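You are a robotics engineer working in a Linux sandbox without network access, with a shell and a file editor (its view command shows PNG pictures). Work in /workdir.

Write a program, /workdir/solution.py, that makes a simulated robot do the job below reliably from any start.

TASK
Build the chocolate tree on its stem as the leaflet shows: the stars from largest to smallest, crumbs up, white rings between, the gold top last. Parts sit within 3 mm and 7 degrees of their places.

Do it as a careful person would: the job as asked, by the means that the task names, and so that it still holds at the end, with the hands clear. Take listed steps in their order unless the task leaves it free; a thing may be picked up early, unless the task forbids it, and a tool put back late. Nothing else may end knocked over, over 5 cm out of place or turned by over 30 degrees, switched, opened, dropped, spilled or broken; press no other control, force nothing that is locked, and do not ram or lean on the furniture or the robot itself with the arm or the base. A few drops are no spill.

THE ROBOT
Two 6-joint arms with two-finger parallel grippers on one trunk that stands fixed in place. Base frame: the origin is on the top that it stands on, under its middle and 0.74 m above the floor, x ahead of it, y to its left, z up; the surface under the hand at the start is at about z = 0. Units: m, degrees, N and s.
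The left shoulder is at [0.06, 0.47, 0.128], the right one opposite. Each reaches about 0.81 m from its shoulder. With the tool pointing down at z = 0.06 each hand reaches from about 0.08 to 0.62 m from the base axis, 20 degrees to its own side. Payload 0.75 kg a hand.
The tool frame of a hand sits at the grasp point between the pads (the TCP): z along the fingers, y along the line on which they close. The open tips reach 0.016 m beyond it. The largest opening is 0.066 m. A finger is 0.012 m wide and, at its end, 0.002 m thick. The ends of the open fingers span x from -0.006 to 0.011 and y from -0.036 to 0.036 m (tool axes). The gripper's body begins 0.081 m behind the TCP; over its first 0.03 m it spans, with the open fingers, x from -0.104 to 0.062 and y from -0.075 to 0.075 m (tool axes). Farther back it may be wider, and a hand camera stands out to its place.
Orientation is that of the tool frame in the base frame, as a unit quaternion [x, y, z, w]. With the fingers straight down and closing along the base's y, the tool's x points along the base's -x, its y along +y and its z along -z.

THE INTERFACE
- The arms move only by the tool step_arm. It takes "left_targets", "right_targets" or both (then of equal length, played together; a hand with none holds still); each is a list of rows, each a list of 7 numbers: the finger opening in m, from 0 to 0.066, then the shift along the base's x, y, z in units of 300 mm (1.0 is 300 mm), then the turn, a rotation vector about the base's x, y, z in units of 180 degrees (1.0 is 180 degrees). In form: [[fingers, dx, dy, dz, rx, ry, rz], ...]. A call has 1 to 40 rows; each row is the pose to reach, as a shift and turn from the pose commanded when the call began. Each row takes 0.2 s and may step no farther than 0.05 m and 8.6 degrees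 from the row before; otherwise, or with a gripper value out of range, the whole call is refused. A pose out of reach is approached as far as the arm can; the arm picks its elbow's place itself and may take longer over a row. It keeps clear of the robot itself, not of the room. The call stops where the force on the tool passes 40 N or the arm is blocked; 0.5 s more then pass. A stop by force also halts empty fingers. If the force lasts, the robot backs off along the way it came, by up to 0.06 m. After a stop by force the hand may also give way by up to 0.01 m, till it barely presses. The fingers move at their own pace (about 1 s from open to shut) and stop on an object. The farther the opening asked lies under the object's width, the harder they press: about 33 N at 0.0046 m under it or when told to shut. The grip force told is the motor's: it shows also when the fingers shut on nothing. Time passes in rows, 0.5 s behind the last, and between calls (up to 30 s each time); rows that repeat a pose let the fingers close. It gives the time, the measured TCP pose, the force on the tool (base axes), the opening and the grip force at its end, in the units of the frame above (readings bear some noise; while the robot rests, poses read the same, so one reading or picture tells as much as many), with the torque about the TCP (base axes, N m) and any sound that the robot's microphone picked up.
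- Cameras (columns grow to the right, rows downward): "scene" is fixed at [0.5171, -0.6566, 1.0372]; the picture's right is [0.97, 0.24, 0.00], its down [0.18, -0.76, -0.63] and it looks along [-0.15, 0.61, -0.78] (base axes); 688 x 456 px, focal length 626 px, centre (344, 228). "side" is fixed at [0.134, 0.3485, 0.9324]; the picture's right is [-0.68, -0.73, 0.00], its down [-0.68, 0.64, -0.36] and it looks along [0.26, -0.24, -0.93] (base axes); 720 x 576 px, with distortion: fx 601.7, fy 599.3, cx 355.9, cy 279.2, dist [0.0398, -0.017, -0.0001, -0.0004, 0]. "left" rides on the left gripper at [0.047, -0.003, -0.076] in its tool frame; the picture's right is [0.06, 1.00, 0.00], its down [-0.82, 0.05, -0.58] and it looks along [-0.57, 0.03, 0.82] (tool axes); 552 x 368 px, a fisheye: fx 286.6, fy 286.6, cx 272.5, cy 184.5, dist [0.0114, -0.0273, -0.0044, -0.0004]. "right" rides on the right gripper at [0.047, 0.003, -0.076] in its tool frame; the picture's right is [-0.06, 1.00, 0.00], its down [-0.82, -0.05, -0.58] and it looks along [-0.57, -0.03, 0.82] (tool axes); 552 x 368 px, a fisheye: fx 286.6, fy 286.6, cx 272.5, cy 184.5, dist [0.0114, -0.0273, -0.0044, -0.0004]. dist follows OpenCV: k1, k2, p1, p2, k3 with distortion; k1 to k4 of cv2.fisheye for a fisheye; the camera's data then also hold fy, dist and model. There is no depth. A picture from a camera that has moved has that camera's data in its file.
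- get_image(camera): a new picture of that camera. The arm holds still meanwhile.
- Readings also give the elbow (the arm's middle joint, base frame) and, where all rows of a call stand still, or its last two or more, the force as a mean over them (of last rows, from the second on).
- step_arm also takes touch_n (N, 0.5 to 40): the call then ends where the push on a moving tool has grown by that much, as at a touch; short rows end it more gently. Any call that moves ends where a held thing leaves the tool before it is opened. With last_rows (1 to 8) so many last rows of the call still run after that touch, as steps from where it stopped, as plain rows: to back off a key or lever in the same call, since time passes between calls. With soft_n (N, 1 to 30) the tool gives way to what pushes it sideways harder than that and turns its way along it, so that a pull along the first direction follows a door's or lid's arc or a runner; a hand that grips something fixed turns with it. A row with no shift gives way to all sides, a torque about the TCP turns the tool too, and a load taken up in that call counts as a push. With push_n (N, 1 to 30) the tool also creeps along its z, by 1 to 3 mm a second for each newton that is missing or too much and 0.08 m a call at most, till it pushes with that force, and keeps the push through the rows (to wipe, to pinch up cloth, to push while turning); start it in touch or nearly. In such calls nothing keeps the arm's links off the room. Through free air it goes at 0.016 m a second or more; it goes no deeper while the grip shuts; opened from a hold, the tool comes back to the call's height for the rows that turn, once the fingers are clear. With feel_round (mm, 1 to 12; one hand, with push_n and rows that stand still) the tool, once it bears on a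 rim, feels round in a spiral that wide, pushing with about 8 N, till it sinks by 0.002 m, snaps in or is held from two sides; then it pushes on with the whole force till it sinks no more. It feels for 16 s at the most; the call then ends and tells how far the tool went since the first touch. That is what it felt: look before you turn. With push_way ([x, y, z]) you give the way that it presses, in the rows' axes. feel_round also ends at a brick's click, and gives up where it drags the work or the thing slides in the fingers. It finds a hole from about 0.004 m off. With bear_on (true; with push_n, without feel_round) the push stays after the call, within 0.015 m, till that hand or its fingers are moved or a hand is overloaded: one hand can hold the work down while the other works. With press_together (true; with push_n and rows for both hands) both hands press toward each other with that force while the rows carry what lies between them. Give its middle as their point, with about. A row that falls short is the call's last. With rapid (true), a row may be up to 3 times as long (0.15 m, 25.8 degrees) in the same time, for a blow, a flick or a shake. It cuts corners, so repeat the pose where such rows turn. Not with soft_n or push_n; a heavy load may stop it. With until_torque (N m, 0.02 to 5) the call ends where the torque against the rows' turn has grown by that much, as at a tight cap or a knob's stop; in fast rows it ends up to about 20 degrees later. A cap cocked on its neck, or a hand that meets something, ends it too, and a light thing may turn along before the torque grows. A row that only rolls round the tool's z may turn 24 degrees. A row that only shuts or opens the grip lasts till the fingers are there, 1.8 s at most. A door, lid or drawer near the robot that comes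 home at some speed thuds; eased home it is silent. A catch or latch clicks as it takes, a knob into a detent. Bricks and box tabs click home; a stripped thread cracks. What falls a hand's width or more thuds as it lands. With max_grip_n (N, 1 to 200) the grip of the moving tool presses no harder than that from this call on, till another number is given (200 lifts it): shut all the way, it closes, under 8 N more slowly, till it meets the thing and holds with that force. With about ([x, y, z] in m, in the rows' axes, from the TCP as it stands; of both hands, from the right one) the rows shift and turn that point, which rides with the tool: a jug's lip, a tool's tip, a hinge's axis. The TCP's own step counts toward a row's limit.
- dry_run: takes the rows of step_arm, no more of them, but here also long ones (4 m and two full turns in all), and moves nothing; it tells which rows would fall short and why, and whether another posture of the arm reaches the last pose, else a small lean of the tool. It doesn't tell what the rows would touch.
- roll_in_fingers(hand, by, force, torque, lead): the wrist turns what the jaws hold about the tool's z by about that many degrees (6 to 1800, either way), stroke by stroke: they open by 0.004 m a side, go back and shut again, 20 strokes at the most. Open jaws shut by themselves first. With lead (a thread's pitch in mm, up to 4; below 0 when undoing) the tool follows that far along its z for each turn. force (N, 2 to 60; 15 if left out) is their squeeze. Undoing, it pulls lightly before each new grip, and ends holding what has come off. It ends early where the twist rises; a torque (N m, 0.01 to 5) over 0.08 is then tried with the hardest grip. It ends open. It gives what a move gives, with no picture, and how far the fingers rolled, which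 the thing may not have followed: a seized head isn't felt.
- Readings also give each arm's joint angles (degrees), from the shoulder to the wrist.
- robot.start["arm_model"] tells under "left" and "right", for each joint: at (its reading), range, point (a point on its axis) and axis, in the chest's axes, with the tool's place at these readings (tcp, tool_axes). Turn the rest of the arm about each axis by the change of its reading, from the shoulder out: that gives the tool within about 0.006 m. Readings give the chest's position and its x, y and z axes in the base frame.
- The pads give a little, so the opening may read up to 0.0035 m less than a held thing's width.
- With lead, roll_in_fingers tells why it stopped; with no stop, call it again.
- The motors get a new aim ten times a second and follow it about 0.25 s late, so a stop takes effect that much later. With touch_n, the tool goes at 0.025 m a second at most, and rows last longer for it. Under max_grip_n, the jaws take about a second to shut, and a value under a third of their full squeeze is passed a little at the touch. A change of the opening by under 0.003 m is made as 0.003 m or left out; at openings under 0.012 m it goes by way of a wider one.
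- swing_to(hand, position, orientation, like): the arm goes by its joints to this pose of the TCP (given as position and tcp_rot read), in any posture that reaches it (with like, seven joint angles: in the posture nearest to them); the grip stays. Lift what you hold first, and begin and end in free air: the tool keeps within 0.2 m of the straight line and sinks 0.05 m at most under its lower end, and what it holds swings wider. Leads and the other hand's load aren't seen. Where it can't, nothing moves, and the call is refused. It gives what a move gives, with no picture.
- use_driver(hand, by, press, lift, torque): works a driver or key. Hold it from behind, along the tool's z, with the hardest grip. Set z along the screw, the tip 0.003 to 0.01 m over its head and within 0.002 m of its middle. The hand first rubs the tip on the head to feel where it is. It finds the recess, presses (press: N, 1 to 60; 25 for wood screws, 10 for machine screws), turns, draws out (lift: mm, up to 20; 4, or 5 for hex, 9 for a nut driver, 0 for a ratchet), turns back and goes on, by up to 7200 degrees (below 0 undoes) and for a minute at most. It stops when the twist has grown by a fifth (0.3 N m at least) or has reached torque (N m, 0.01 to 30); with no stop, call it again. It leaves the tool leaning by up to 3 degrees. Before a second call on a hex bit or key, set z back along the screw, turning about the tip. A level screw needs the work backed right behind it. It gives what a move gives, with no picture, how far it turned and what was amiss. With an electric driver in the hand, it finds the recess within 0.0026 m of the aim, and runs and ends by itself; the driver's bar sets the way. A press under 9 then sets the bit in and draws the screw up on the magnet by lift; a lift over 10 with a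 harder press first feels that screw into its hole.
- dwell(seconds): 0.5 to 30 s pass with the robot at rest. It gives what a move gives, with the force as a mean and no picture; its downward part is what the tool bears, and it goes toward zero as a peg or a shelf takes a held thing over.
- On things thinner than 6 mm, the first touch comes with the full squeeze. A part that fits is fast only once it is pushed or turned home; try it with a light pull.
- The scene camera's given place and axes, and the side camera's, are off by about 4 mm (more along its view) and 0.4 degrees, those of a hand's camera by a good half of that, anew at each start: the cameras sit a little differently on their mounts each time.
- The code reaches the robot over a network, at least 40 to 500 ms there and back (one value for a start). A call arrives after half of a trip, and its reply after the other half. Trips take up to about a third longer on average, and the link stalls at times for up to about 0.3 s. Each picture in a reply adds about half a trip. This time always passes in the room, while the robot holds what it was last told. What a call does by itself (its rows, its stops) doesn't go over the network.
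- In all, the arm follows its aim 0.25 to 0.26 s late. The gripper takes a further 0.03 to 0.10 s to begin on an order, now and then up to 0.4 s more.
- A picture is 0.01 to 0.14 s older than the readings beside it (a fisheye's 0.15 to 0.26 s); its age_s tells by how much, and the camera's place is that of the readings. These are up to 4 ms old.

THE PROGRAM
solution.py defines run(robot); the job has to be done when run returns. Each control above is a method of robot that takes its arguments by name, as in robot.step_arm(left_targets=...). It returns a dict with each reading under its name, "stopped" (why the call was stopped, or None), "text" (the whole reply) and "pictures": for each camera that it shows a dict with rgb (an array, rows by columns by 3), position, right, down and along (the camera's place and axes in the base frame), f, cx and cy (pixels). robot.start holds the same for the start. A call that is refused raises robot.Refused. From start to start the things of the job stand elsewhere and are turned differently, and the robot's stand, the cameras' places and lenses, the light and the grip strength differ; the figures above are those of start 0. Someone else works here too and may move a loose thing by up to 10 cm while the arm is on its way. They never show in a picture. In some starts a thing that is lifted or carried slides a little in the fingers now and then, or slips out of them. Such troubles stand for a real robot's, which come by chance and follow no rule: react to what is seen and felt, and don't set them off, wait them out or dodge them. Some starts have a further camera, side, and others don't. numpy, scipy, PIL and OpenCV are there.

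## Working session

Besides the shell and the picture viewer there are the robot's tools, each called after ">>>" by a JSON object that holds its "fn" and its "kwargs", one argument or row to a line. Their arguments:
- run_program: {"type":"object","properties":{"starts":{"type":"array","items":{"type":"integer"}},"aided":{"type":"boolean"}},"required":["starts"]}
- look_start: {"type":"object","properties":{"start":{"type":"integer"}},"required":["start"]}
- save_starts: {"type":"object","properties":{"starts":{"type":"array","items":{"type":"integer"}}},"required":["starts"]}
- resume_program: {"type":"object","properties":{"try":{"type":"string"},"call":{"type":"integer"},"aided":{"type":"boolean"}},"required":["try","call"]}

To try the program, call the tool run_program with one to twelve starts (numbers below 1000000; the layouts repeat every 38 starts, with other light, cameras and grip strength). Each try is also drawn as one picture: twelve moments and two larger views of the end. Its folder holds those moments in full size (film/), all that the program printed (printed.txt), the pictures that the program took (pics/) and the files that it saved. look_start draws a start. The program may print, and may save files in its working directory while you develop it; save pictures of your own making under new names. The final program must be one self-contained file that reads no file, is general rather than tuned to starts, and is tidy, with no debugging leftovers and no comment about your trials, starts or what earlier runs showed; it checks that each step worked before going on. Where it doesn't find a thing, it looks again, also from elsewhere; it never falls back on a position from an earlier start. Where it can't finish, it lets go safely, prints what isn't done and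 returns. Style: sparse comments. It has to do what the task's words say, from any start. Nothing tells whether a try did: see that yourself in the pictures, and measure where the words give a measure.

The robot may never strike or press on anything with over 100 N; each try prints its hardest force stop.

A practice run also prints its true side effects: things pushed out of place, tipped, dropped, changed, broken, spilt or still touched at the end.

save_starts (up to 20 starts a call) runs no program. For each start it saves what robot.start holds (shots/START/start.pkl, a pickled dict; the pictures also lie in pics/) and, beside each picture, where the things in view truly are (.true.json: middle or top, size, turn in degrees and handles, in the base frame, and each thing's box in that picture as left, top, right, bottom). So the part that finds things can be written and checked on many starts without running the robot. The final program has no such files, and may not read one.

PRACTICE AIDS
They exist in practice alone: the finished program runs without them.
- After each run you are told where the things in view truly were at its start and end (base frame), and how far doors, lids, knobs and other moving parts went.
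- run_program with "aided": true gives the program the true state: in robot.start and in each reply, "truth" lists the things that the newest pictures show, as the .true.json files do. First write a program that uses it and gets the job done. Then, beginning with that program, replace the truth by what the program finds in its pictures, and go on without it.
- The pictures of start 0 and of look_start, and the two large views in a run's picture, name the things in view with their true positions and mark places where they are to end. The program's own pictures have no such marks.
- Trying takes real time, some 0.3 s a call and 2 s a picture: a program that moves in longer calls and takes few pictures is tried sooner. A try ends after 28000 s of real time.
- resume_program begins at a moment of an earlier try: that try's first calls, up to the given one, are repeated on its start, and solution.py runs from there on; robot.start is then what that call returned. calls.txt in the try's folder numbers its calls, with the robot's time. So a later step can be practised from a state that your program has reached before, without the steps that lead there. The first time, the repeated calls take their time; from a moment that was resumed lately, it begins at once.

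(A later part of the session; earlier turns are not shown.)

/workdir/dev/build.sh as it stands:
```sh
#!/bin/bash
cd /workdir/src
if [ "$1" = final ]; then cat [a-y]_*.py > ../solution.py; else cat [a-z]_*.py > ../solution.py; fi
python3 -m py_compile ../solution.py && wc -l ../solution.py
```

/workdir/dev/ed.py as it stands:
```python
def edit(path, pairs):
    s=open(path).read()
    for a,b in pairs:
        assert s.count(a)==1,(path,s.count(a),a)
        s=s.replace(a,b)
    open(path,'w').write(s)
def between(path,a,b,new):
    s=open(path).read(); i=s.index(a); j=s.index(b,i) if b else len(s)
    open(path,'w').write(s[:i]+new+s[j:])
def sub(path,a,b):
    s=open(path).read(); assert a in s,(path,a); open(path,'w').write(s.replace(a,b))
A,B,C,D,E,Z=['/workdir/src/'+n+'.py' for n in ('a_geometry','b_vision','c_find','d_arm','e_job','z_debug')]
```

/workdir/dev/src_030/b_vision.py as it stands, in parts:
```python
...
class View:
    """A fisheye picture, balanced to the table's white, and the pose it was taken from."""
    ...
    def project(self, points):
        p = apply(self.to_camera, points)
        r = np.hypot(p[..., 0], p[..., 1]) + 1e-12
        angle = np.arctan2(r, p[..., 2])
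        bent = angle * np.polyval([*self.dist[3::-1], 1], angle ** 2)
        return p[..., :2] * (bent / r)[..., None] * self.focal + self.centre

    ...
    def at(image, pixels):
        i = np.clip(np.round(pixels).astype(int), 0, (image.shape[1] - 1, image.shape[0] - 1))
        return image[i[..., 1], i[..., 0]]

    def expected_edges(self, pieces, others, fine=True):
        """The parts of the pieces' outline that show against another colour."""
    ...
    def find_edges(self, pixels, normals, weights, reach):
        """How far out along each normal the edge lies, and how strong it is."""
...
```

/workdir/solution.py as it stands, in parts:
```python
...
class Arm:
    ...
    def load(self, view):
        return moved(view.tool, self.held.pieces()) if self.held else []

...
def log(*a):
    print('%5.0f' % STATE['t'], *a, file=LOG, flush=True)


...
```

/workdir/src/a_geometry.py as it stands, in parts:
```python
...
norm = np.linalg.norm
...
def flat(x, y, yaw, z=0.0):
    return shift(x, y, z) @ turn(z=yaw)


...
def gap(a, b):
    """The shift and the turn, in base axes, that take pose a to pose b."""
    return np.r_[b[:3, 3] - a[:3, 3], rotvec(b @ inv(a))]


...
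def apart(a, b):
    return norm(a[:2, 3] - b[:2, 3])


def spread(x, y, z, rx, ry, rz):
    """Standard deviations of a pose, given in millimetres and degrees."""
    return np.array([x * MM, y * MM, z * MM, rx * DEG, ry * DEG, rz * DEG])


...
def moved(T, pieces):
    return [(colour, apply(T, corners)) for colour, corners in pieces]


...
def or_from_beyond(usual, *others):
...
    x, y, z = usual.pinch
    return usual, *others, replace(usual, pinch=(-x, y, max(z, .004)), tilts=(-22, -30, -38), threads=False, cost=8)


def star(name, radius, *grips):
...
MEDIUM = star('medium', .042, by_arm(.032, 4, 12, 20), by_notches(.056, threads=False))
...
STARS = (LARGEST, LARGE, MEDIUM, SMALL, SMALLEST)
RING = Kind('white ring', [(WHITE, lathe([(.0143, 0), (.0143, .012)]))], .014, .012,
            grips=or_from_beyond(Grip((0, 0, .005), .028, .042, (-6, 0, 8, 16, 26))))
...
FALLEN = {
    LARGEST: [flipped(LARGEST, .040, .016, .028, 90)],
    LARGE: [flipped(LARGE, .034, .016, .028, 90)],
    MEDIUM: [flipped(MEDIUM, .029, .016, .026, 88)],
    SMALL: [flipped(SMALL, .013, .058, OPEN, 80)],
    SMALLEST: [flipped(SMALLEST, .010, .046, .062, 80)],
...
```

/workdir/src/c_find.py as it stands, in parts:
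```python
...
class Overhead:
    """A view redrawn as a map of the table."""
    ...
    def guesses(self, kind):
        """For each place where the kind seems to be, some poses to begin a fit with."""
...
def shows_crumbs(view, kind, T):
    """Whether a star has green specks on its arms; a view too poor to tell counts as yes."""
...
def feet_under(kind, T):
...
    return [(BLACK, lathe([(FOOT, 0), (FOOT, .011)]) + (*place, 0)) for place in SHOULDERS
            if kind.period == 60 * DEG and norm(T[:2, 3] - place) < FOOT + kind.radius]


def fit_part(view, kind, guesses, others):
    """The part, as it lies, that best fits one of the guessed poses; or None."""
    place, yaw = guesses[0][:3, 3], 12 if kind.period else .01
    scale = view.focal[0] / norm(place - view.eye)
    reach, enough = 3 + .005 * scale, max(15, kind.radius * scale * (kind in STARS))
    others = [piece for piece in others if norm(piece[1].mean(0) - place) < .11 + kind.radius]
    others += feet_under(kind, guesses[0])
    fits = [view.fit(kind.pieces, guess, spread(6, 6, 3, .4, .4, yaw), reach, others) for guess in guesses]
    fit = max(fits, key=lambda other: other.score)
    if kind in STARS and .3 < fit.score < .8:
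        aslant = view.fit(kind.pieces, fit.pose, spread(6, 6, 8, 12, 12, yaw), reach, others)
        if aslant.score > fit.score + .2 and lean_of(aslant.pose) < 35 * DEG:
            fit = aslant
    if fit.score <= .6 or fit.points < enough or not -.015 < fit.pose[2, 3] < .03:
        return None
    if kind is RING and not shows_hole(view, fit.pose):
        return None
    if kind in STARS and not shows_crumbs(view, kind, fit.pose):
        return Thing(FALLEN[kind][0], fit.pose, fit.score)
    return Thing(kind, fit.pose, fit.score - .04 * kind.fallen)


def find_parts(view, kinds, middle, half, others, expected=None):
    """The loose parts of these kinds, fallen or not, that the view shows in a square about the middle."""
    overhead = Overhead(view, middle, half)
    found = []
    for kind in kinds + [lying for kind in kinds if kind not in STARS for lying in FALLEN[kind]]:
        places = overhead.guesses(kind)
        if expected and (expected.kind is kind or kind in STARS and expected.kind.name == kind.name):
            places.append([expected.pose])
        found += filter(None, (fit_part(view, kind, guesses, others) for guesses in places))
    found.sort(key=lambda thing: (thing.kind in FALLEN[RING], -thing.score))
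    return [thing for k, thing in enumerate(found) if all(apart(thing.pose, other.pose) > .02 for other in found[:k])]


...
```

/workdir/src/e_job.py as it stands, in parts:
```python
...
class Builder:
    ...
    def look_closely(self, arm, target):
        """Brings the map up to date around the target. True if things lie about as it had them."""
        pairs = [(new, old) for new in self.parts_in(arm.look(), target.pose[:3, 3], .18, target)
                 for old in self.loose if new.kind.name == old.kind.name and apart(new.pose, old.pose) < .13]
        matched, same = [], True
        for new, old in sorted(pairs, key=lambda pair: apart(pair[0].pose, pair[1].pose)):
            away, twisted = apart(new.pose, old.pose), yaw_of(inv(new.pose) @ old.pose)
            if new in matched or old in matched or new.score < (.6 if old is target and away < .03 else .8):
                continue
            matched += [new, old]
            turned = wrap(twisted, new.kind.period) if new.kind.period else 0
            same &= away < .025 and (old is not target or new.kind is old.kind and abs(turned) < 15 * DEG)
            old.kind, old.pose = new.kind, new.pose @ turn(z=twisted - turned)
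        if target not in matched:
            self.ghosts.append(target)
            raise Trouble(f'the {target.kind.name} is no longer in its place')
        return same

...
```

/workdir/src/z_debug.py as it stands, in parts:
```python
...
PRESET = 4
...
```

```bash
cd /workdir/dev; grep "real" ../runs/034_start220/log.txt; sed -n 18,31p ../runs/034_start220/log.txt | cut -c1-150; sed -n 42,49p ../runs/034_start220/log.txt | cut -c1-150; python3 - <<'EOF'
import pickle,glob,cv2,numpy as np,sys,os
os.chdir('/tmp'); sys.path.insert(0,'/workdir')
import solution as S
d='/workdir/runs/034_start220'
V,F=pickle.load(open(d+'/log.pkl','rb'))
files=sorted((f for f in glob.glob(d+'/pics/*.png') if not f.split('/')[-1].startswith('000_')),key=lambda f:int(f.split('/')[-1].split('_')[0]))
print(len(V),len(files))
files=files[-len(V):]
out=[]
for v,f in zip(V,files):
    if 140<v['call']<=146 or 219<v['call']<249 or 323<v['call']<338:
        im=cv2.resize(cv2.imread(f),(390,260),interpolation=cv2.INTER_AREA); im=np.uint8(255*(im/255.)**.7)
        cv2.putText(im,f"{v['call']} {f.split('/')[-1]}",(2,14),0,.5,(0,255,255),1,cv2.LINE_AA); out.append(im)
out=out[:10]
while len(out)%5: out.append(out[0]*0)
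cv2.imwrite('/workdir/dev/v.jpg',np.vstack([np.hstack(out[i:i+5]) for i in range(0,len(out),5)]),[1,88])
EOF
```

```text
 2082 real 2335.4872193336487 cpu 156.75452382 pics 152 calls 569
 1274    settle [ 6.5  1.7 10.5  0.  -1.8  1.1]
 1274    #66 take_hold c1 n144 s0.58 [0.2 0.7 1.  0.2 0.2 0. ]
 1279    settle [ 5.2  0.9  7.4  0.2 -1.1  0.6]
 1279    #67 take_hold c1 n145 s0.63 [-0.8 -0.3 -0.2  0.1  0.1 -0. ]
 1283    settle [ 6.3  0.5  8.8 -0.1 -1.8  0.6]
 1283    #68 take_hold c1 n144 s0.61 [ 0.4  0.1  0.3  0.1  0.2 -0.1]
 1288    settle [ 5.5 -0.7  7.5 -0.1 -1.1  0.6]
 1288    #69 take_hold c1 n212 s0.57 [-0.  -0.3 -0.8 -0.2  0.1 -0.1]
 1293    settle [ 4.4  1.9  8.   0.3 -0.9  0.7]
 1293    #70 take_hold c1 n153 s0.61 [-0.2 -0.   0.5  0.1  0.1  0.3]
 1295    grip 0.028 0.0279 0.0 [-0.5 -0.6  0.4 -0.3  0.2 -0.3]
 1300    sink True 3 [ 0.1 -0.4 -0.5] F [ 0.4 -0.9  3.8]
 1302    grip 0.0 0.0145 33.3 [-0.3  0.1 -0.1 -0.   0.  -0.1]
 1304    #71 see_held c1 n230 s0.29 [ 0.9  0.2 -1.   0.8  0.2  2.6]
 1553    settle [-0.2  0.6 -0.5  0.2 -0.1  0.2]
 1553    #95 take_hold c1 n207 s0.70 [-0.1  0.1  0.4  0.1 -0.1  0.1]
 1556    grip 0.028 0.0279 0.0 [-0.1  0.5 -0.6  0.2 -0.   0. ]
 1559    sink True 2 [ 0.1 -0.6  0.7] F [-0.5 -1.9  4.4]
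 1561    grip 0.0 0.0145 32.6 [ 0.3  0.8 -0.7  0.1 -0.1 -0. ]
 1563 TRUTH medium chocolate star [ 98. 356.  33.] -161.0 15
 1563    #96 see_held c1 n238 s0.45 [-0.2 -2.9 -2.6 -1.8 -1.4 -0.8]
 1563  held off nominal [  3.6   0.5  -9.6   1.  -15.9  -0. ]
152 155
```

View /workdir/dev/v.jpg

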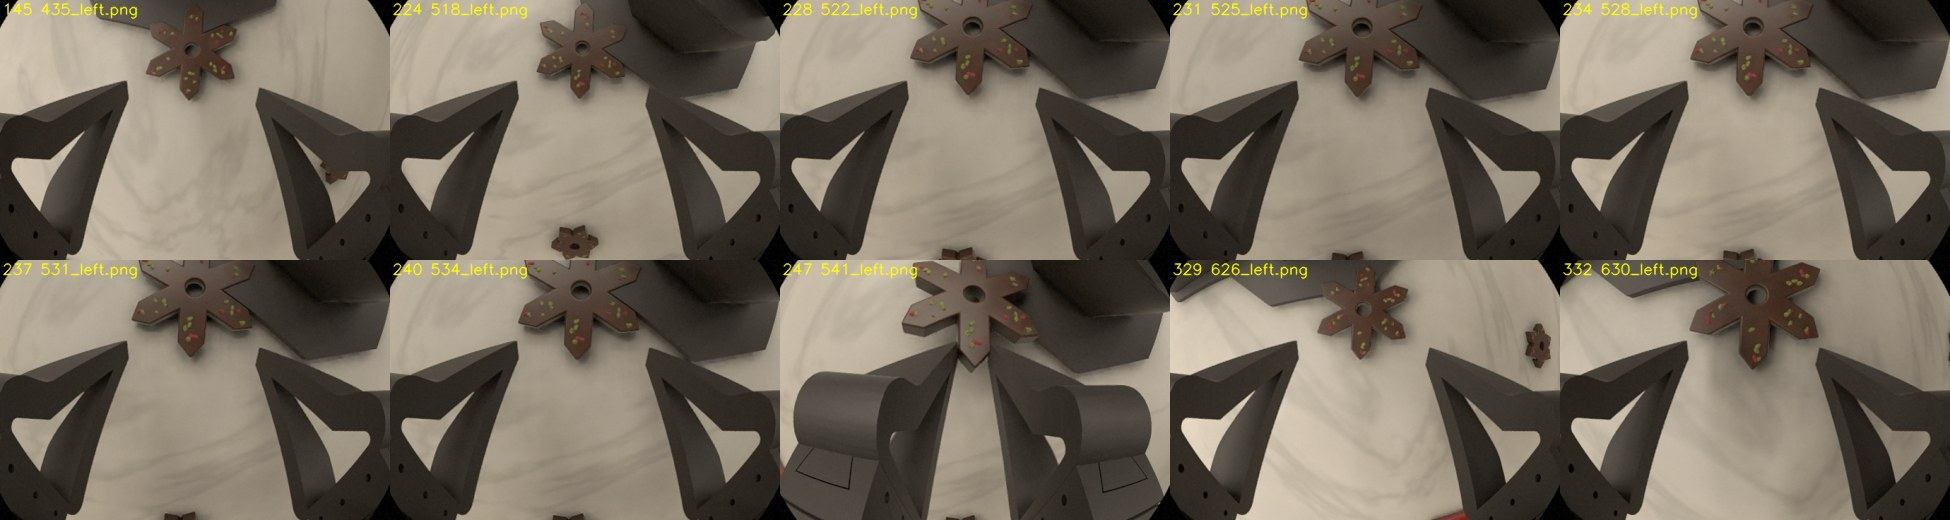

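```bash
cd /workdir/dev; cat > t33.py <<'EOF'
import pickle,glob,cv2,numpy as np,sys,os
os.chdir('/tmp')
src=''.join(open(f).read() for f in sorted(glob.glob('/workdir/src/[a-y]_*.py')))
import types; S=types.ModuleType('S'); sys.modules['S']=S; exec(src,S.__dict__)
d='/workdir/runs/034_start220'
class U(pickle.Unpickler):
    pass
V,F=pickle.load(open(d+'/log.pkl','rb'))
files=sorted((f for f in glob.glob(d+'/pics/*.png') if not f.split('/')[-1].startswith('000_')),key=lambda f:int(f.split('/')[-1].split('_')[0]))[-len(V):]
out=[]
for v,f in zip(V,files):
    if v['arm']!='left' or v['call']>333 or v['held']: continue
    pic=dict(v['pic'],rgb=cv2.imread(f)[...,::-1])
    view=S.View(pic,v['tool'],v['mount'],v['opening'],v['joints'])
    T=S.flat(.1062,.3625,166*S.DEG) if v['call']<248 else S.flat(.0961,.3523,-160*S.DEG)
    px=view.project(T[None,:3,3])[0]
    if v['call']<64 or not(0<px[0]<552 and 0<px[1]<368) or view.at(view.blocked,px): continue
    feet=S.feet_under(S.MEDIUM,T)
    fit=view.fit(S.MEDIUM.pieces,T,S.spread(6,6,3,.4,.4,12),3+.005*view.focal[0]/S.norm(T[:3,3]-view.eye),feet)
    g=[x for x in S.Overhead(view,T[:3,3],.18).guesses(S.MEDIUM) if S.apart(x[0],T)<.02]
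    print(v['call'],px.round(),'dist %.2f score %.2f n %d'%(S.norm(T[:3,3]-view.eye),fit.score,fit.points),'guess',len(g),'crumbs',S.shows_crumbs(view,S.MEDIUM,fit.pose),(S.gap(T,fit.pose)[:3]*1e3).round(1))
    if v['call'] in (145,224,329):
        P,pix,N,W=view.expected_edges(S.moved(fit.pose,S.MEDIUM.pieces),feet); off,st=view.find_edges(pix,N,W,2.5)
        im=cv2.resize(np.uint8(255*(cv2.imread(f)/255.)**.7)[:160,170:380],None,fx=3,fy=3,interpolation=cv2.INTER_CUBIC)
        for p,o,s in zip(pix,off,st): cv2.circle(im,(int((p[0]-170+.5)*3),int((p[1]+.5)*3)),2,(0,255,0) if abs(o)<1 and s>.06 else (0,0,255) if s>.06 else (255,0,0),-1)
        out.append(im)
cv2.imwrite('/workdir/dev/v.jpg',np.hstack(out),[1,88])
EOF
python3 t33.py
```

```text
76 [161.  51.] dist 0.41 score 0.98 n 50 guess 0 crumbs True [-1.1  0.1 -0.3]
110 [202.   5.] dist 0.40 score 0.89 n 35 guess 1 crumbs True [ 0.4 -0.2  0.1]
113 [326.  63.] dist 0.25 score 0.94 n 88 guess 1 crumbs True [-0.1 -0.  -0.4]
116 [227.  61.] dist 0.24 score 0.70 n 89 guess 0 crumbs True [-1.8 -0.1 -1. ]
119 [160.  14.] dist 0.28 score 0.91 n 56 guess 0 crumbs True [-2.2 -0.5  0.2]
145 [272.  72.] dist 0.18 score 0.59 n 133 guess 1 crumbs True [-0.9 -0.2  0.4]
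155 [163.  51.] dist 0.41 score 0.96 n 50 guess 0 crumbs True [-0.9 -0.4 -0.4]
189 [203.   4.] dist 0.40 score 0.89 n 36 guess 1 crumbs True [ 0.6 -0.9 -0.1]
192 [326.  62.] dist 0.25 score 0.93 n 89 guess 1 crumbs True [ 0.1 -0.2 -0. ]
195 [226.  61.] dist 0.24 score 0.75 n 89 guess 0 crumbs True [-1.8 -0.4 -0.9]
198 [161.  15.] dist 0.28 score 0.91 n 56 guess 0 crumbs True [-2.1 -0.9  0.3]
224 [273.  72.] dist 0.18 score 0.69 n 135 guess 1 crumbs True [-1.3 -1.  -0.5]
228 [273.  44.] dist 0.13 score 0.60 n 144 guess 1 crumbs True [-1.1 -0.3  0.6]
231 [272.  47.] dist 0.13 score 0.64 n 147 guess 1 crumbs True [-1.9 -0.6  0.2]
234 [274.  46.] dist 0.13 score 0.60 n 144 guess 1 crumbs True [-1.6 -0.5  0.4]
237 [276.  47.] dist 0.13 score 0.60 n 148 guess 0 crumbs True [-1.5 -0.8  0.3]
240 [272.  51.] dist 0.13 score 0.61 n 154 guess 0 crumbs True [-1.8 -0.9  0.1]
259 [156.  59.] dist 0.41 score 0.98 n 55 guess 0 crumbs True [-1.6  0.4 -0.2]
293 [200.  14.] dist 0.40 score 0.96 n 45 guess 1 crumbs True [-0.   0.   0.1]
296 [313.  72.] dist 0.24 score 0.85 n 98 guess 1 crumbs True [-0.4  0.5 -0.5]
299 [209.  62.] dist 0.25 score 0.85 n 100 guess 0 crumbs True [-2.   0.4  0.1]
302 [151.   7.] dist 0.29 score 0.87 n 47 guess 0 crumbs True [-2.8 -0.3 -0.9]
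329 [274.  72.] dist 0.18 score 0.73 n 151 guess 1 crumbs True [-0.8  0.2  0. ]
332 [279.  55.] dist 0.12 score 0.70 n 207 guess 1 crumbs True [-0.9  0.3  0.4]
```

View /workdir/dev/v.jpg

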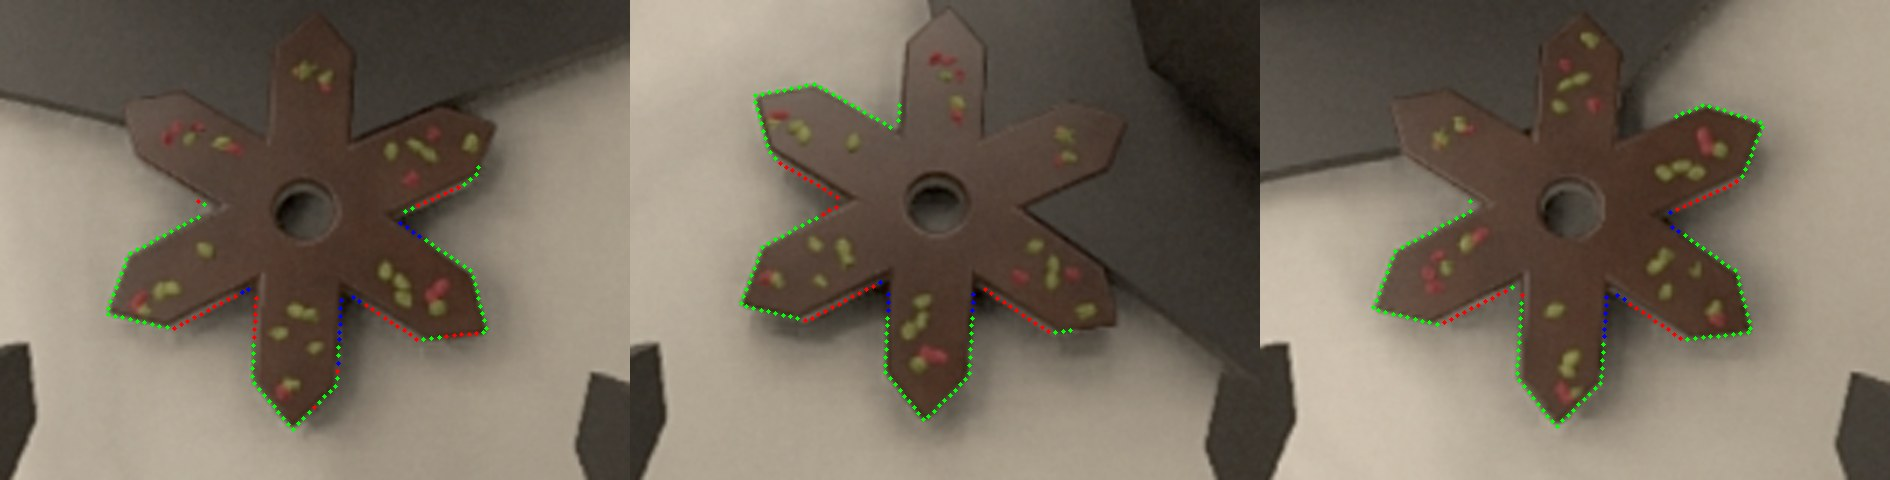

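```bash
cd /workdir/dev; python3 - <<'EOF'
from ed import *
edit(A,[("""    x, y, z = usual.pinch
    return usual, *others, replace(usual, pinch=(-x, y, max(z, .004)), tilts=(-22, -30, -38), threads=False, cost=8)
""","""    x, y, z = usual.pinch
    far_side = (max(0, -x - .003), y, max(z, .004))
    return usual, *others, replace(usual, pinch=far_side, tilts=(-22, -30, -38), threads=False, cost=8)
""")])
edit(C,[("def fit_part(view, kind, guesses, others):","def fit_part(view, kind, guesses, others, least=.6):"),
("if fit.score <= .6 or fit.points","if fit.score <= least or fit.points"),
("""        places = overhead.guesses(kind)
        if expected and (expected.kind is kind or kind in STARS and expected.kind.name == kind.name):
            places.append([expected.pose])
        found += filter(None, (fit_part(view, kind, guesses, others) for guesses in places))
    found.sort(key=lambda thing: (thing.kind in FALLEN[RING], -thing.score))
""","""        found += [fit_part(view, kind, guesses, others) for guesses in overhead.guesses(kind)]
        if expected and (expected.kind is kind or kind in STARS and expected.kind.name == kind.name):
            found.append(fit_part(view, kind, [expected.pose], others, .5 if kind in STARS else .6))
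    found = sorted(filter(None, found), key=lambda thing: (thing.kind in FALLEN[RING], -thing.score))
""")])
edit(E,[("new.score < (.6 if old is target and away < .03 else .8)","new.score < (.5 if old is target and away < .03 else .8)")])
open(Z,'a').write('''
_advance_preset = Builder.advance


def advance_preset(b):
    if PRESET and len(b.tree.stack) > PRESET:
        raise ValueError('test over')
    _advance_preset(b)


Builder.advance = advance_preset
''')
EOF
./build.sh
```

```text
1741 ../solution.py
```

>>> {"fn": "resume_program", "kwargs": {
  "try": "031_start220",
  "call": 235,
  "aided": true
}}

```text
start 220: the program ran to its end; ended at 1118 s after 200 calls; force stops 0; side effects: none; picture: runs/035_start220/film.png
truly, at the start (base frame, m): chocolate tree stem middle [0.226, 0.04, 0.073], turned -87.0 degrees; largest chocolate star middle [0.155, 0.201, 0.006], turned 15.0 degrees; white chocolate ring middle [0.309, 0.152, 0.006], turned -150.0 degrees; large chocolate star middle [0.173, -0.109, 0.006], turned 178.0 degrees; white chocolate ring middle [0.352, 0.031, 0.006], turned 127.0 degrees; medium chocolate star middle [0.19, 0.34, 0.006], turned 163.0 degrees; white chocolate ring middle [0.311, 0.226, 0.006], turned -98.0 degrees; small chocolate star middle [0.13, -0.221, 0.006], turned 113.0 degrees; white chocolate ring middle [0.228, -0.206, 0.006], turned -120.0 degrees; smallest chocolate star middle [0.299, 0.314, 0.006], turned 85.0 degrees; gold tree top middle [0.248, -0.307, 0.026], turned 139.0 degrees; tree leaflet middle [0.489, 0.045, 0.133], turned -88.0 degrees; pie dish middle [0.51, -0.48, 0.023], turned -90.0 degrees
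truly, at the end (base frame, m): chocolate tree stem middle [0.226, 0.04, 0.073], turned -87.0 degrees; largest chocolate star middle [0.226, 0.04, 0.036], turned -27.0 degrees; white chocolate ring middle [0.225, 0.04, 0.07], turned -137.0 degrees; large chocolate star middle [0.225, 0.04, 0.059], turned -177.0 degrees; white chocolate ring middle [0.352, 0.031, 0.006], turned 127.0 degrees; medium chocolate star middle [0.225, 0.04, 0.082], turned 153.0 degrees; small chocolate star middle [0.13, -0.221, 0.006], turned 113.0 degrees; white chocolate ring middle [0.228, -0.206, 0.006], turned -120.0 degrees; smallest chocolate star middle [0.299, 0.314, 0.006], turned 85.0 degrees; gold tree top middle [0.248, -0.307, 0.026], turned 139.0 degrees; tree leaflet middle [0.489, 0.045, 0.133], turned -88.0 degrees; pie dish middle [0.51, -0.48, 0.023], turned -90.0 degrees
Traceback (most recent call last):
  File "solution.py", line 1599, in run
    _run(Spy(robot))
    ~~~~^^^^^^^^^^^^
  File "solution.py", line 1492, in run
    trouble = builder.build()
  File "solution.py", line 1658, in <lambda>
    Builder.build = lambda b: harness(b) if TEST else _build(b)
                                                      ~~~~~~^^^
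  File "solution.py", line 1469, in build
    self.advance()
    ~~~~~~~~~~~~^^
  File "solution.py", line 1737, in advance_preset
    raise ValueError('test over')
ValueError: test over

stack 5 t 1117.1 troubles ['the medium star is nowhere to be seen']
```

```bash
cd /workdir/runs; d=$(ls -d 0*_start220 | tail -1); echo $d; grep "TROUBLE\|PLAN\|  measure\|STOPPED\|SOUND\|TRUTH\|held off\|real\|settle\|see_held" $d/log.txt | cut -c1-140 | head -40
```

```text
035_start220
  571 TRUTH chocolate tree stem [226.  40.  73.] -87.0 0
  746 TROUBLE call 64 the medium star is nowhere to be seen
  969 PLAN call 140 medium star left 0.016 tilt -22 cost 10.9 [106.4 362. ] [110.  180.    0.    0.    0.  -87.3] 
 1018    settle [ 0.6 -0.3 -0.8 -0.1 -0.2  0.1]
 1029 TRUTH medium chocolate star [106. 365.  32.] 167.0 14
 1029    #44 see_held c1 n256 s0.45 [ 0.2 -1.7 -3.6 -2.7 -1.   1.8]
 1029  held off nominal [-0.5 -0.1  0.1  0.1  0.2  0. ]
 1036 TRUTH medium chocolate star [112. 160.  34.] 160.0 45
 1039 TRUTH medium chocolate star [113. 179.  17.] 153.0 17
 1039    #45 see_held c1 n251 s0.19 [ 0.3 -2.1 -0.7 -0.1 -0.1  0.5]
 1045 TRUTH medium chocolate star [110. 182.   6.] 152.0 0
 1048 PLAN call 162 medium star left 0.016 tilt 4 cost 0.1 [109.3 180.2] False 
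 1061    settle [ 0.4 -0.4 -0.  -0.2 -0.1  0. ]
 1070 TRUTH medium chocolate star [109. 187.  37.] 152.0 1
 1070    #48 see_held c1 n77 s0.99 [-0.1 -0.6  0.3 -0.8 -0.   0.1]
 1070  held off nominal [ 0.6 -0.1 -0.2 -0.2 -0.6 -0.2]
 1076 TRUTH medium chocolate star [225.  53. 202.] 153.0 1
 1079    #49 see_held c1 n66 s0.98 [-0.1 -0.1 -0.   0.   0.   0.1]
 1088    settle [-0.   0.8  0.4  0.1  0.2 -0.1]
 1088    #50 see_held c1 n76 s0.92 [ 0.   0.1 -0.  -0.  -0.  -0. ]
 1092    #51 see_held c1 n76 s0.95 [ 0.  -0.1 -0.  -0.   0.  -0. ]
 1097    #52 see_held c1 n57 s1.00 [ 0.  -0.2 -0.1  0.1  0.   0. ]
 1101    #53 see_held c1 n43 s0.95 [ 0.  -0.1 -0.   0.  -0.1  0.1]
 1105    #54 see_held c1 n44 s0.95 [-0.  -0.  -0.   0.  -0.1  0.1]
 1108 TRUTH medium chocolate star [225.  40.  82.] 153.0 0
 1117    measure 4 white ring 0.32
 1117    measure 5 medium star 0.93
 1117 real 711.9442799091339 cpu 58.901831831 pics 55 calls 198
```

```bash
cd /workdir/dev; python3 - <<'EOF'
from ed import *
edit(A,[("""    x, y, z = usual.pinch
    far_side = (max(0, -x - .003), y, max(z, .004))
""","""    far_side = (max(0, -usual.pinch[0] - .003), *usual.pinch[1:])
""")])
EOF
./build.sh
```

```text
1740 ../solution.py
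```

>>> {"fn": "resume_program", "kwargs": {
  "try": "031_start220",
  "call": 235,
  "aided": true
}}

```text
start 220: the program ran to its end; ended at 1114 s after 200 calls; force stops 0; side effects: none; picture: runs/036_start220/film.png
truly, at the start (base frame, m): chocolate tree stem middle [0.226, 0.04, 0.073], turned -87.0 degrees; largest chocolate star middle [0.155, 0.201, 0.006], turned 15.0 degrees; white chocolate ring middle [0.309, 0.152, 0.006], turned -150.0 degrees; large chocolate star middle [0.173, -0.109, 0.006], turned 178.0 degrees; white chocolate ring middle [0.352, 0.031, 0.006], turned 127.0 degrees; medium chocolate star middle [0.19, 0.34, 0.006], turned 163.0 degrees; white chocolate ring middle [0.311, 0.226, 0.006], turned -98.0 degrees; small chocolate star middle [0.13, -0.221, 0.006], turned 113.0 degrees; white chocolate ring middle [0.228, -0.206, 0.006], turned -120.0 degrees; smallest chocolate star middle [0.299, 0.314, 0.006], turned 85.0 degrees; gold tree top middle [0.248, -0.307, 0.026], turned 139.0 degrees; tree leaflet middle [0.489, 0.045, 0.133], turned -88.0 degrees; pie dish middle [0.51, -0.48, 0.023], turned -90.0 degrees
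truly, at the end (base frame, m): chocolate tree stem middle [0.226, 0.04, 0.073], turned -87.0 degrees; largest chocolate star middle [0.226, 0.04, 0.036], turned -27.0 degrees; white chocolate ring middle [0.226, 0.04, 0.07], turned -137.0 degrees; large chocolate star middle [0.226, 0.04, 0.059], turned -177.0 degrees; white chocolate ring middle [0.352, 0.031, 0.006], turned 127.0 degrees; medium chocolate star middle [0.226, 0.039, 0.082], turned 153.0 degrees; small chocolate star middle [0.13, -0.221, 0.006], turned 113.0 degrees; white chocolate ring middle [0.228, -0.206, 0.006], turned -120.0 degrees; smallest chocolate star middle [0.299, 0.314, 0.006], turned 85.0 degrees; gold tree top middle [0.248, -0.307, 0.026], turned 139.0 degrees; tree leaflet middle [0.489, 0.045, 0.133], turned -88.0 degrees; pie dish middle [0.51, -0.48, 0.023], turned -90.0 degrees
Traceback (most recent call last):
  File "solution.py", line 1598, in run
    _run(Spy(robot))
    ~~~~^^^^^^^^^^^^
  File "solution.py", line 1491, in run
    trouble = builder.build()
  File "solution.py", line 1657, in <lambda>
    Builder.build = lambda b: harness(b) if TEST else _build(b)
                                                      ~~~~~~^^^
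  File "solution.py", line 1468, in build
    self.advance()
    ~~~~~~~~~~~~^^
  File "solution.py", line 1736, in advance_preset
    raise ValueError('test over')
ValueError: test over

stack 5 t 1112.6 troubles ['the medium star is nowhere to be seen']
```

```bash
cd /workdir/runs; d=$(ls -d 0*_start220 | tail -1); echo $d; grep "TROUBLE\|PLAN\|  measure\|STOPPED\|SOUND\|TRUTH\|held off\|real\|sink" $d/log.txt | cut -c1-140 | head -22; cd ../dev; ./build.sh final
```

```text
036_start220
  571 TRUTH chocolate tree stem [226.  40.  73.] -87.0 0
  746 TROUBLE call 64 the medium star is nowhere to be seen
  970 PLAN call 140 medium star left 0.016 tilt -22 cost 11.1 [105.9 362.2] [110.  180.    0.    0.    0.  -87.3] 
 1019    sink True 2 [-0.8  0.8  0.6] F [ 0.1 -1.6  5.1]
 1023 TRUTH medium chocolate star [106. 364.  32.] 167.0 14
 1023  held off nominal [ 1.   0.7 -0.4  0.2  0.3 -0.2]
 1029 TRUTH medium chocolate star [111. 160.  34.] 160.0 46
 1032 TRUTH medium chocolate star [113. 180.  18.] 153.0 18
 1036    sink True 2 [-0.1  0.1 -0. ] F [ 1.6 -3.7  7.2]
 1039 TRUTH medium chocolate star [110. 183.   6.] 152.0 0
 1041 PLAN call 161 medium star left 0.016 tilt 4 cost 0.1 [109.9 180.1] False 
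 1062    sink True 3 [ 0.5  0.4 -0.7] F [ 0.4 -1.9  5.5]
 1065 TRUTH medium chocolate star [109. 187.  38.] 152.0 1
 1065  held off nominal [ 1.1 -0.2  1.4 -0.  -0.8 -0.5]
 1071 TRUTH medium chocolate star [225.  52. 201.] 153.0 1
 1076 TRUTH medium chocolate star [223.  42. 164.] 153.0 1
 1086    sink True 1 [-0.4 -0.2  4. ] F [ 0.9 -1.   4.6]
 1090    sink True 2 [0.1 0.  2.2] F [ 0.  -0.4  4. ]
 1094    sink True 2 [-0.4 -0.2  1.5] F [ 0.1 -0.6  3.1]
 1100    sink True 3 [-0.3 -0.4  0.1] F [ 0.6 -1.8  6.7]
 1103 TRUTH medium chocolate star [226.  39.  82.] 153.0 0
 1113    measure 4 white ring 0.38
1497 ../solution.py
```

```bash
cd /workdir; wc -l solution.py; awk 'length>120' solution.py | head; python3 -m pyflakes solution.py 2>&1 | head; md5sum solution.py dev/final_0*.py; grep -n "PRESET\|debug\|open(\|imwrite\|truth" solution.py | head -20
```

```text
1497 solution.py
python3.13: No module named pyflakes
b7adb097df1b58b93fa2b9806731e2d0  solution.py
6a223639d89e24ea7154d93d676453cf  dev/final_019.py
7052b7305f70442e065416798683d7b4  dev/final_024.py
cdfd047cdd8fb903d30912e259c0f8c6  dev/final_026.py
14eb32a028cc05334c25ce75e6c60aff  dev/final_030.py
```

```bash
cd /workdir; diff dev/final_030.py solution.py
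```

```text
127a128
>     cost: float = 0.0       # of taking it instead of the part's usual grip
140a142,147
> def or_from_beyond(usual, *others):
>     """The grips, and one that leans away from the shoulder, for a part that lies close by it."""
>     far_side = (max(0, -usual.pinch[0] - .003), *usual.pinch[1:])
>     return usual, *others, replace(usual, pinch=far_side, tilts=(-22, -30, -38), threads=False, cost=8)
> 
> 
146c153
<     return Kind(name + ' star', pieces, radius, .0108, 60 * DEG, grips)
---
>     return Kind(name + ' star', pieces, radius, .0108, 60 * DEG, or_from_beyond(*grips))
154c161
<     return Grip((0, 0, .002), width, min(OPEN, width + .019), (-8, 0, 8, 16), threads)
---
>     return Grip((0, 0, .002), width, min(OPEN, width + .019), (-8, 0, 8, 16), threads, cost=0 if threads else 3)
172c179,180
<     return Kind('gold top', pieces, .020, .051, 180 * DEG, (Grip((0, 0, .025), .009, .030, (-8, 0, 8, 16)),))
---
>     grips = or_from_beyond(Grip((0, 0, .025), .009, .030, (-8, 0, 8, 16)))
>     return Kind('gold top', pieces, .020, .051, 180 * DEG, grips)
198a207,208
> SHOULDERS = np.array([(.06, .47), (.06, -.47)])
> FOOT = .112     # radius of the flat, dark plate under each shoulder
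200,201c210
<     (0, 0, .058, .08), (-.02, 0, .035, 1), (.06, .47, .11, .02), (.06, .47, .085, .2),
<     (.06, -.47, .11, .02), (.06, -.47, .085, .2))]
---
>     (0, 0, .058, .08), (-.02, 0, .035, 1), *((*place, .085, .2) for place in SHOULDERS))]
210c219
<             grips=(Grip((0, 0, .005), .028, .042, (-6, 0, 8, 16, 26)),))
---
>             grips=or_from_beyond(Grip((0, 0, .005), .028, .042, (-6, 0, 8, 16, 26))))
436a446,447
>         by_a_foot = norm(self.points[..., None, :2] - SHOULDERS, axis=-1).min(-1) < FOOT + .005
>         self.dark = -self.light * (~by_a_foot | (r > 1.15 * b))
476c487
<         scores = np.array([np.where(step > .25, like, 0) for like, step in self.likeness(-self.light, shapes, window)])
---
>         scores = np.array([np.where(step > .25, like, 0) for like, step in self.likeness(self.dark, shapes, window)])
539c550,556
< def fit_part(view, kind, guesses, others):
---
> def feet_under(kind, T):
>     """The shoulders' plates that a star lies on; its outline does not show against them."""
>     return [(BLACK, lathe([(FOOT, 0), (FOOT, .011)]) + (*place, 0)) for place in SHOULDERS
>             if kind.period == 60 * DEG and norm(T[:2, 3] - place) < FOOT + kind.radius]
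> 
> 
> def fit_part(view, kind, guesses, others, least=.6):
544a562
>     others += feet_under(kind, guesses[0])
551c569
<     if fit.score <= .6 or fit.points < enough or not -.015 < fit.pose[2, 3] < .03:
---
>     if fit.score <= least or fit.points < enough or not -.015 < fit.pose[2, 3] < .03:
565c583
<         places = overhead.guesses(kind)
---
>         found += [fit_part(view, kind, guesses, others) for guesses in overhead.guesses(kind)]
567,569c585,586
<             places.append([expected.pose])
<         found += filter(None, (fit_part(view, kind, guesses, others) for guesses in places))
<     found.sort(key=lambda thing: (thing.kind in FALLEN[RING], -thing.score))
---
>             found.append(fit_part(view, kind, [expected.pose], others, .5 if kind in STARS else .6))
>     found = sorted(filter(None, found), key=lambda thing: (thing.kind in FALLEN[RING], -thing.score))
873a891
> ROUND_THE_SHOULDER = (-90, -50, -10)
972,973c990,997
<         return [view for arm in self.arms for view in self.look_from(arm, [
<             hand((x, y * arm.side, .29), heading * DEG * arm.side, -8 * DEG) for x, y, heading in FURTHER_LOOKOUTS])]
---
>         views = []
>         for arm in self.arms:
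>             poses = [hand((x, y * arm.side, .29), yaw * DEG * arm.side, -8 * DEG) for x, y, yaw in FURTHER_LOOKOUTS]
>             for bearing in np.radians(ROUND_THE_SHOULDER) * arm.side:
>                 place = flat(*arm.pivots[0, :2], bearing) @ shift(x=.15)
>                 poses.append(arm.watching(place[:3, 3], bearing, -28, .13))
>             views += self.look_from(arm, poses)
>         return views
1068c1092
<             if new in matched or old in matched or new.score < (.6 if old is target and away < .03 else .8):
---
>             if new in matched or old in matched or new.score < (.5 if old is target and away < .03 else .8):
1133c1157
<                 cost = 3 * kind.grips.index(grip) + rank * (2 if kind.fallen else 1 if palm_over_stem else .5)
---
>                 cost = grip.cost + rank * (2 if kind.fallen else 1 if palm_over_stem else .5)
1213c1237
<         self.take_hold(plan, thing.pose @ turn(z=plan.pick_turn), beside)
---
>         self.take_hold(plan, thing.pose @ turn(z=plan.pick_turn), beside + feet_under(thing.kind, thing.pose))
1322c1346
<         """Finds how a part sits among the other parts on the stem. False if it is not there."""
---
>         """Finds how a part sits among the other parts on the stem. Returns the share of its outline that shows."""
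1333c1357
<         return fit.score > .55
---
>         return fit.score
1345c1369,1370
<         there = self.measure(view, parts, parts[-1])
---
>         bare_ring = self.measure(view, parts[:-1], parts[-2]) if parts[1:] and parts[-2].kind is RING else 0
>         there = self.measure(view, parts, parts[-1]) > max(.55, bare_ring)
1355c1380
<             self.tree.stack, self.failed = parts, []
---
>             self.tree.stack, self.failed, self.tries = parts, [], 0
1423c1448
<         if len(self.loose) < len(self.wanted()) and not self.holder():
---
>         if self.tries and not self.holder() and len(self.loose) < len(self.wanted()):
```

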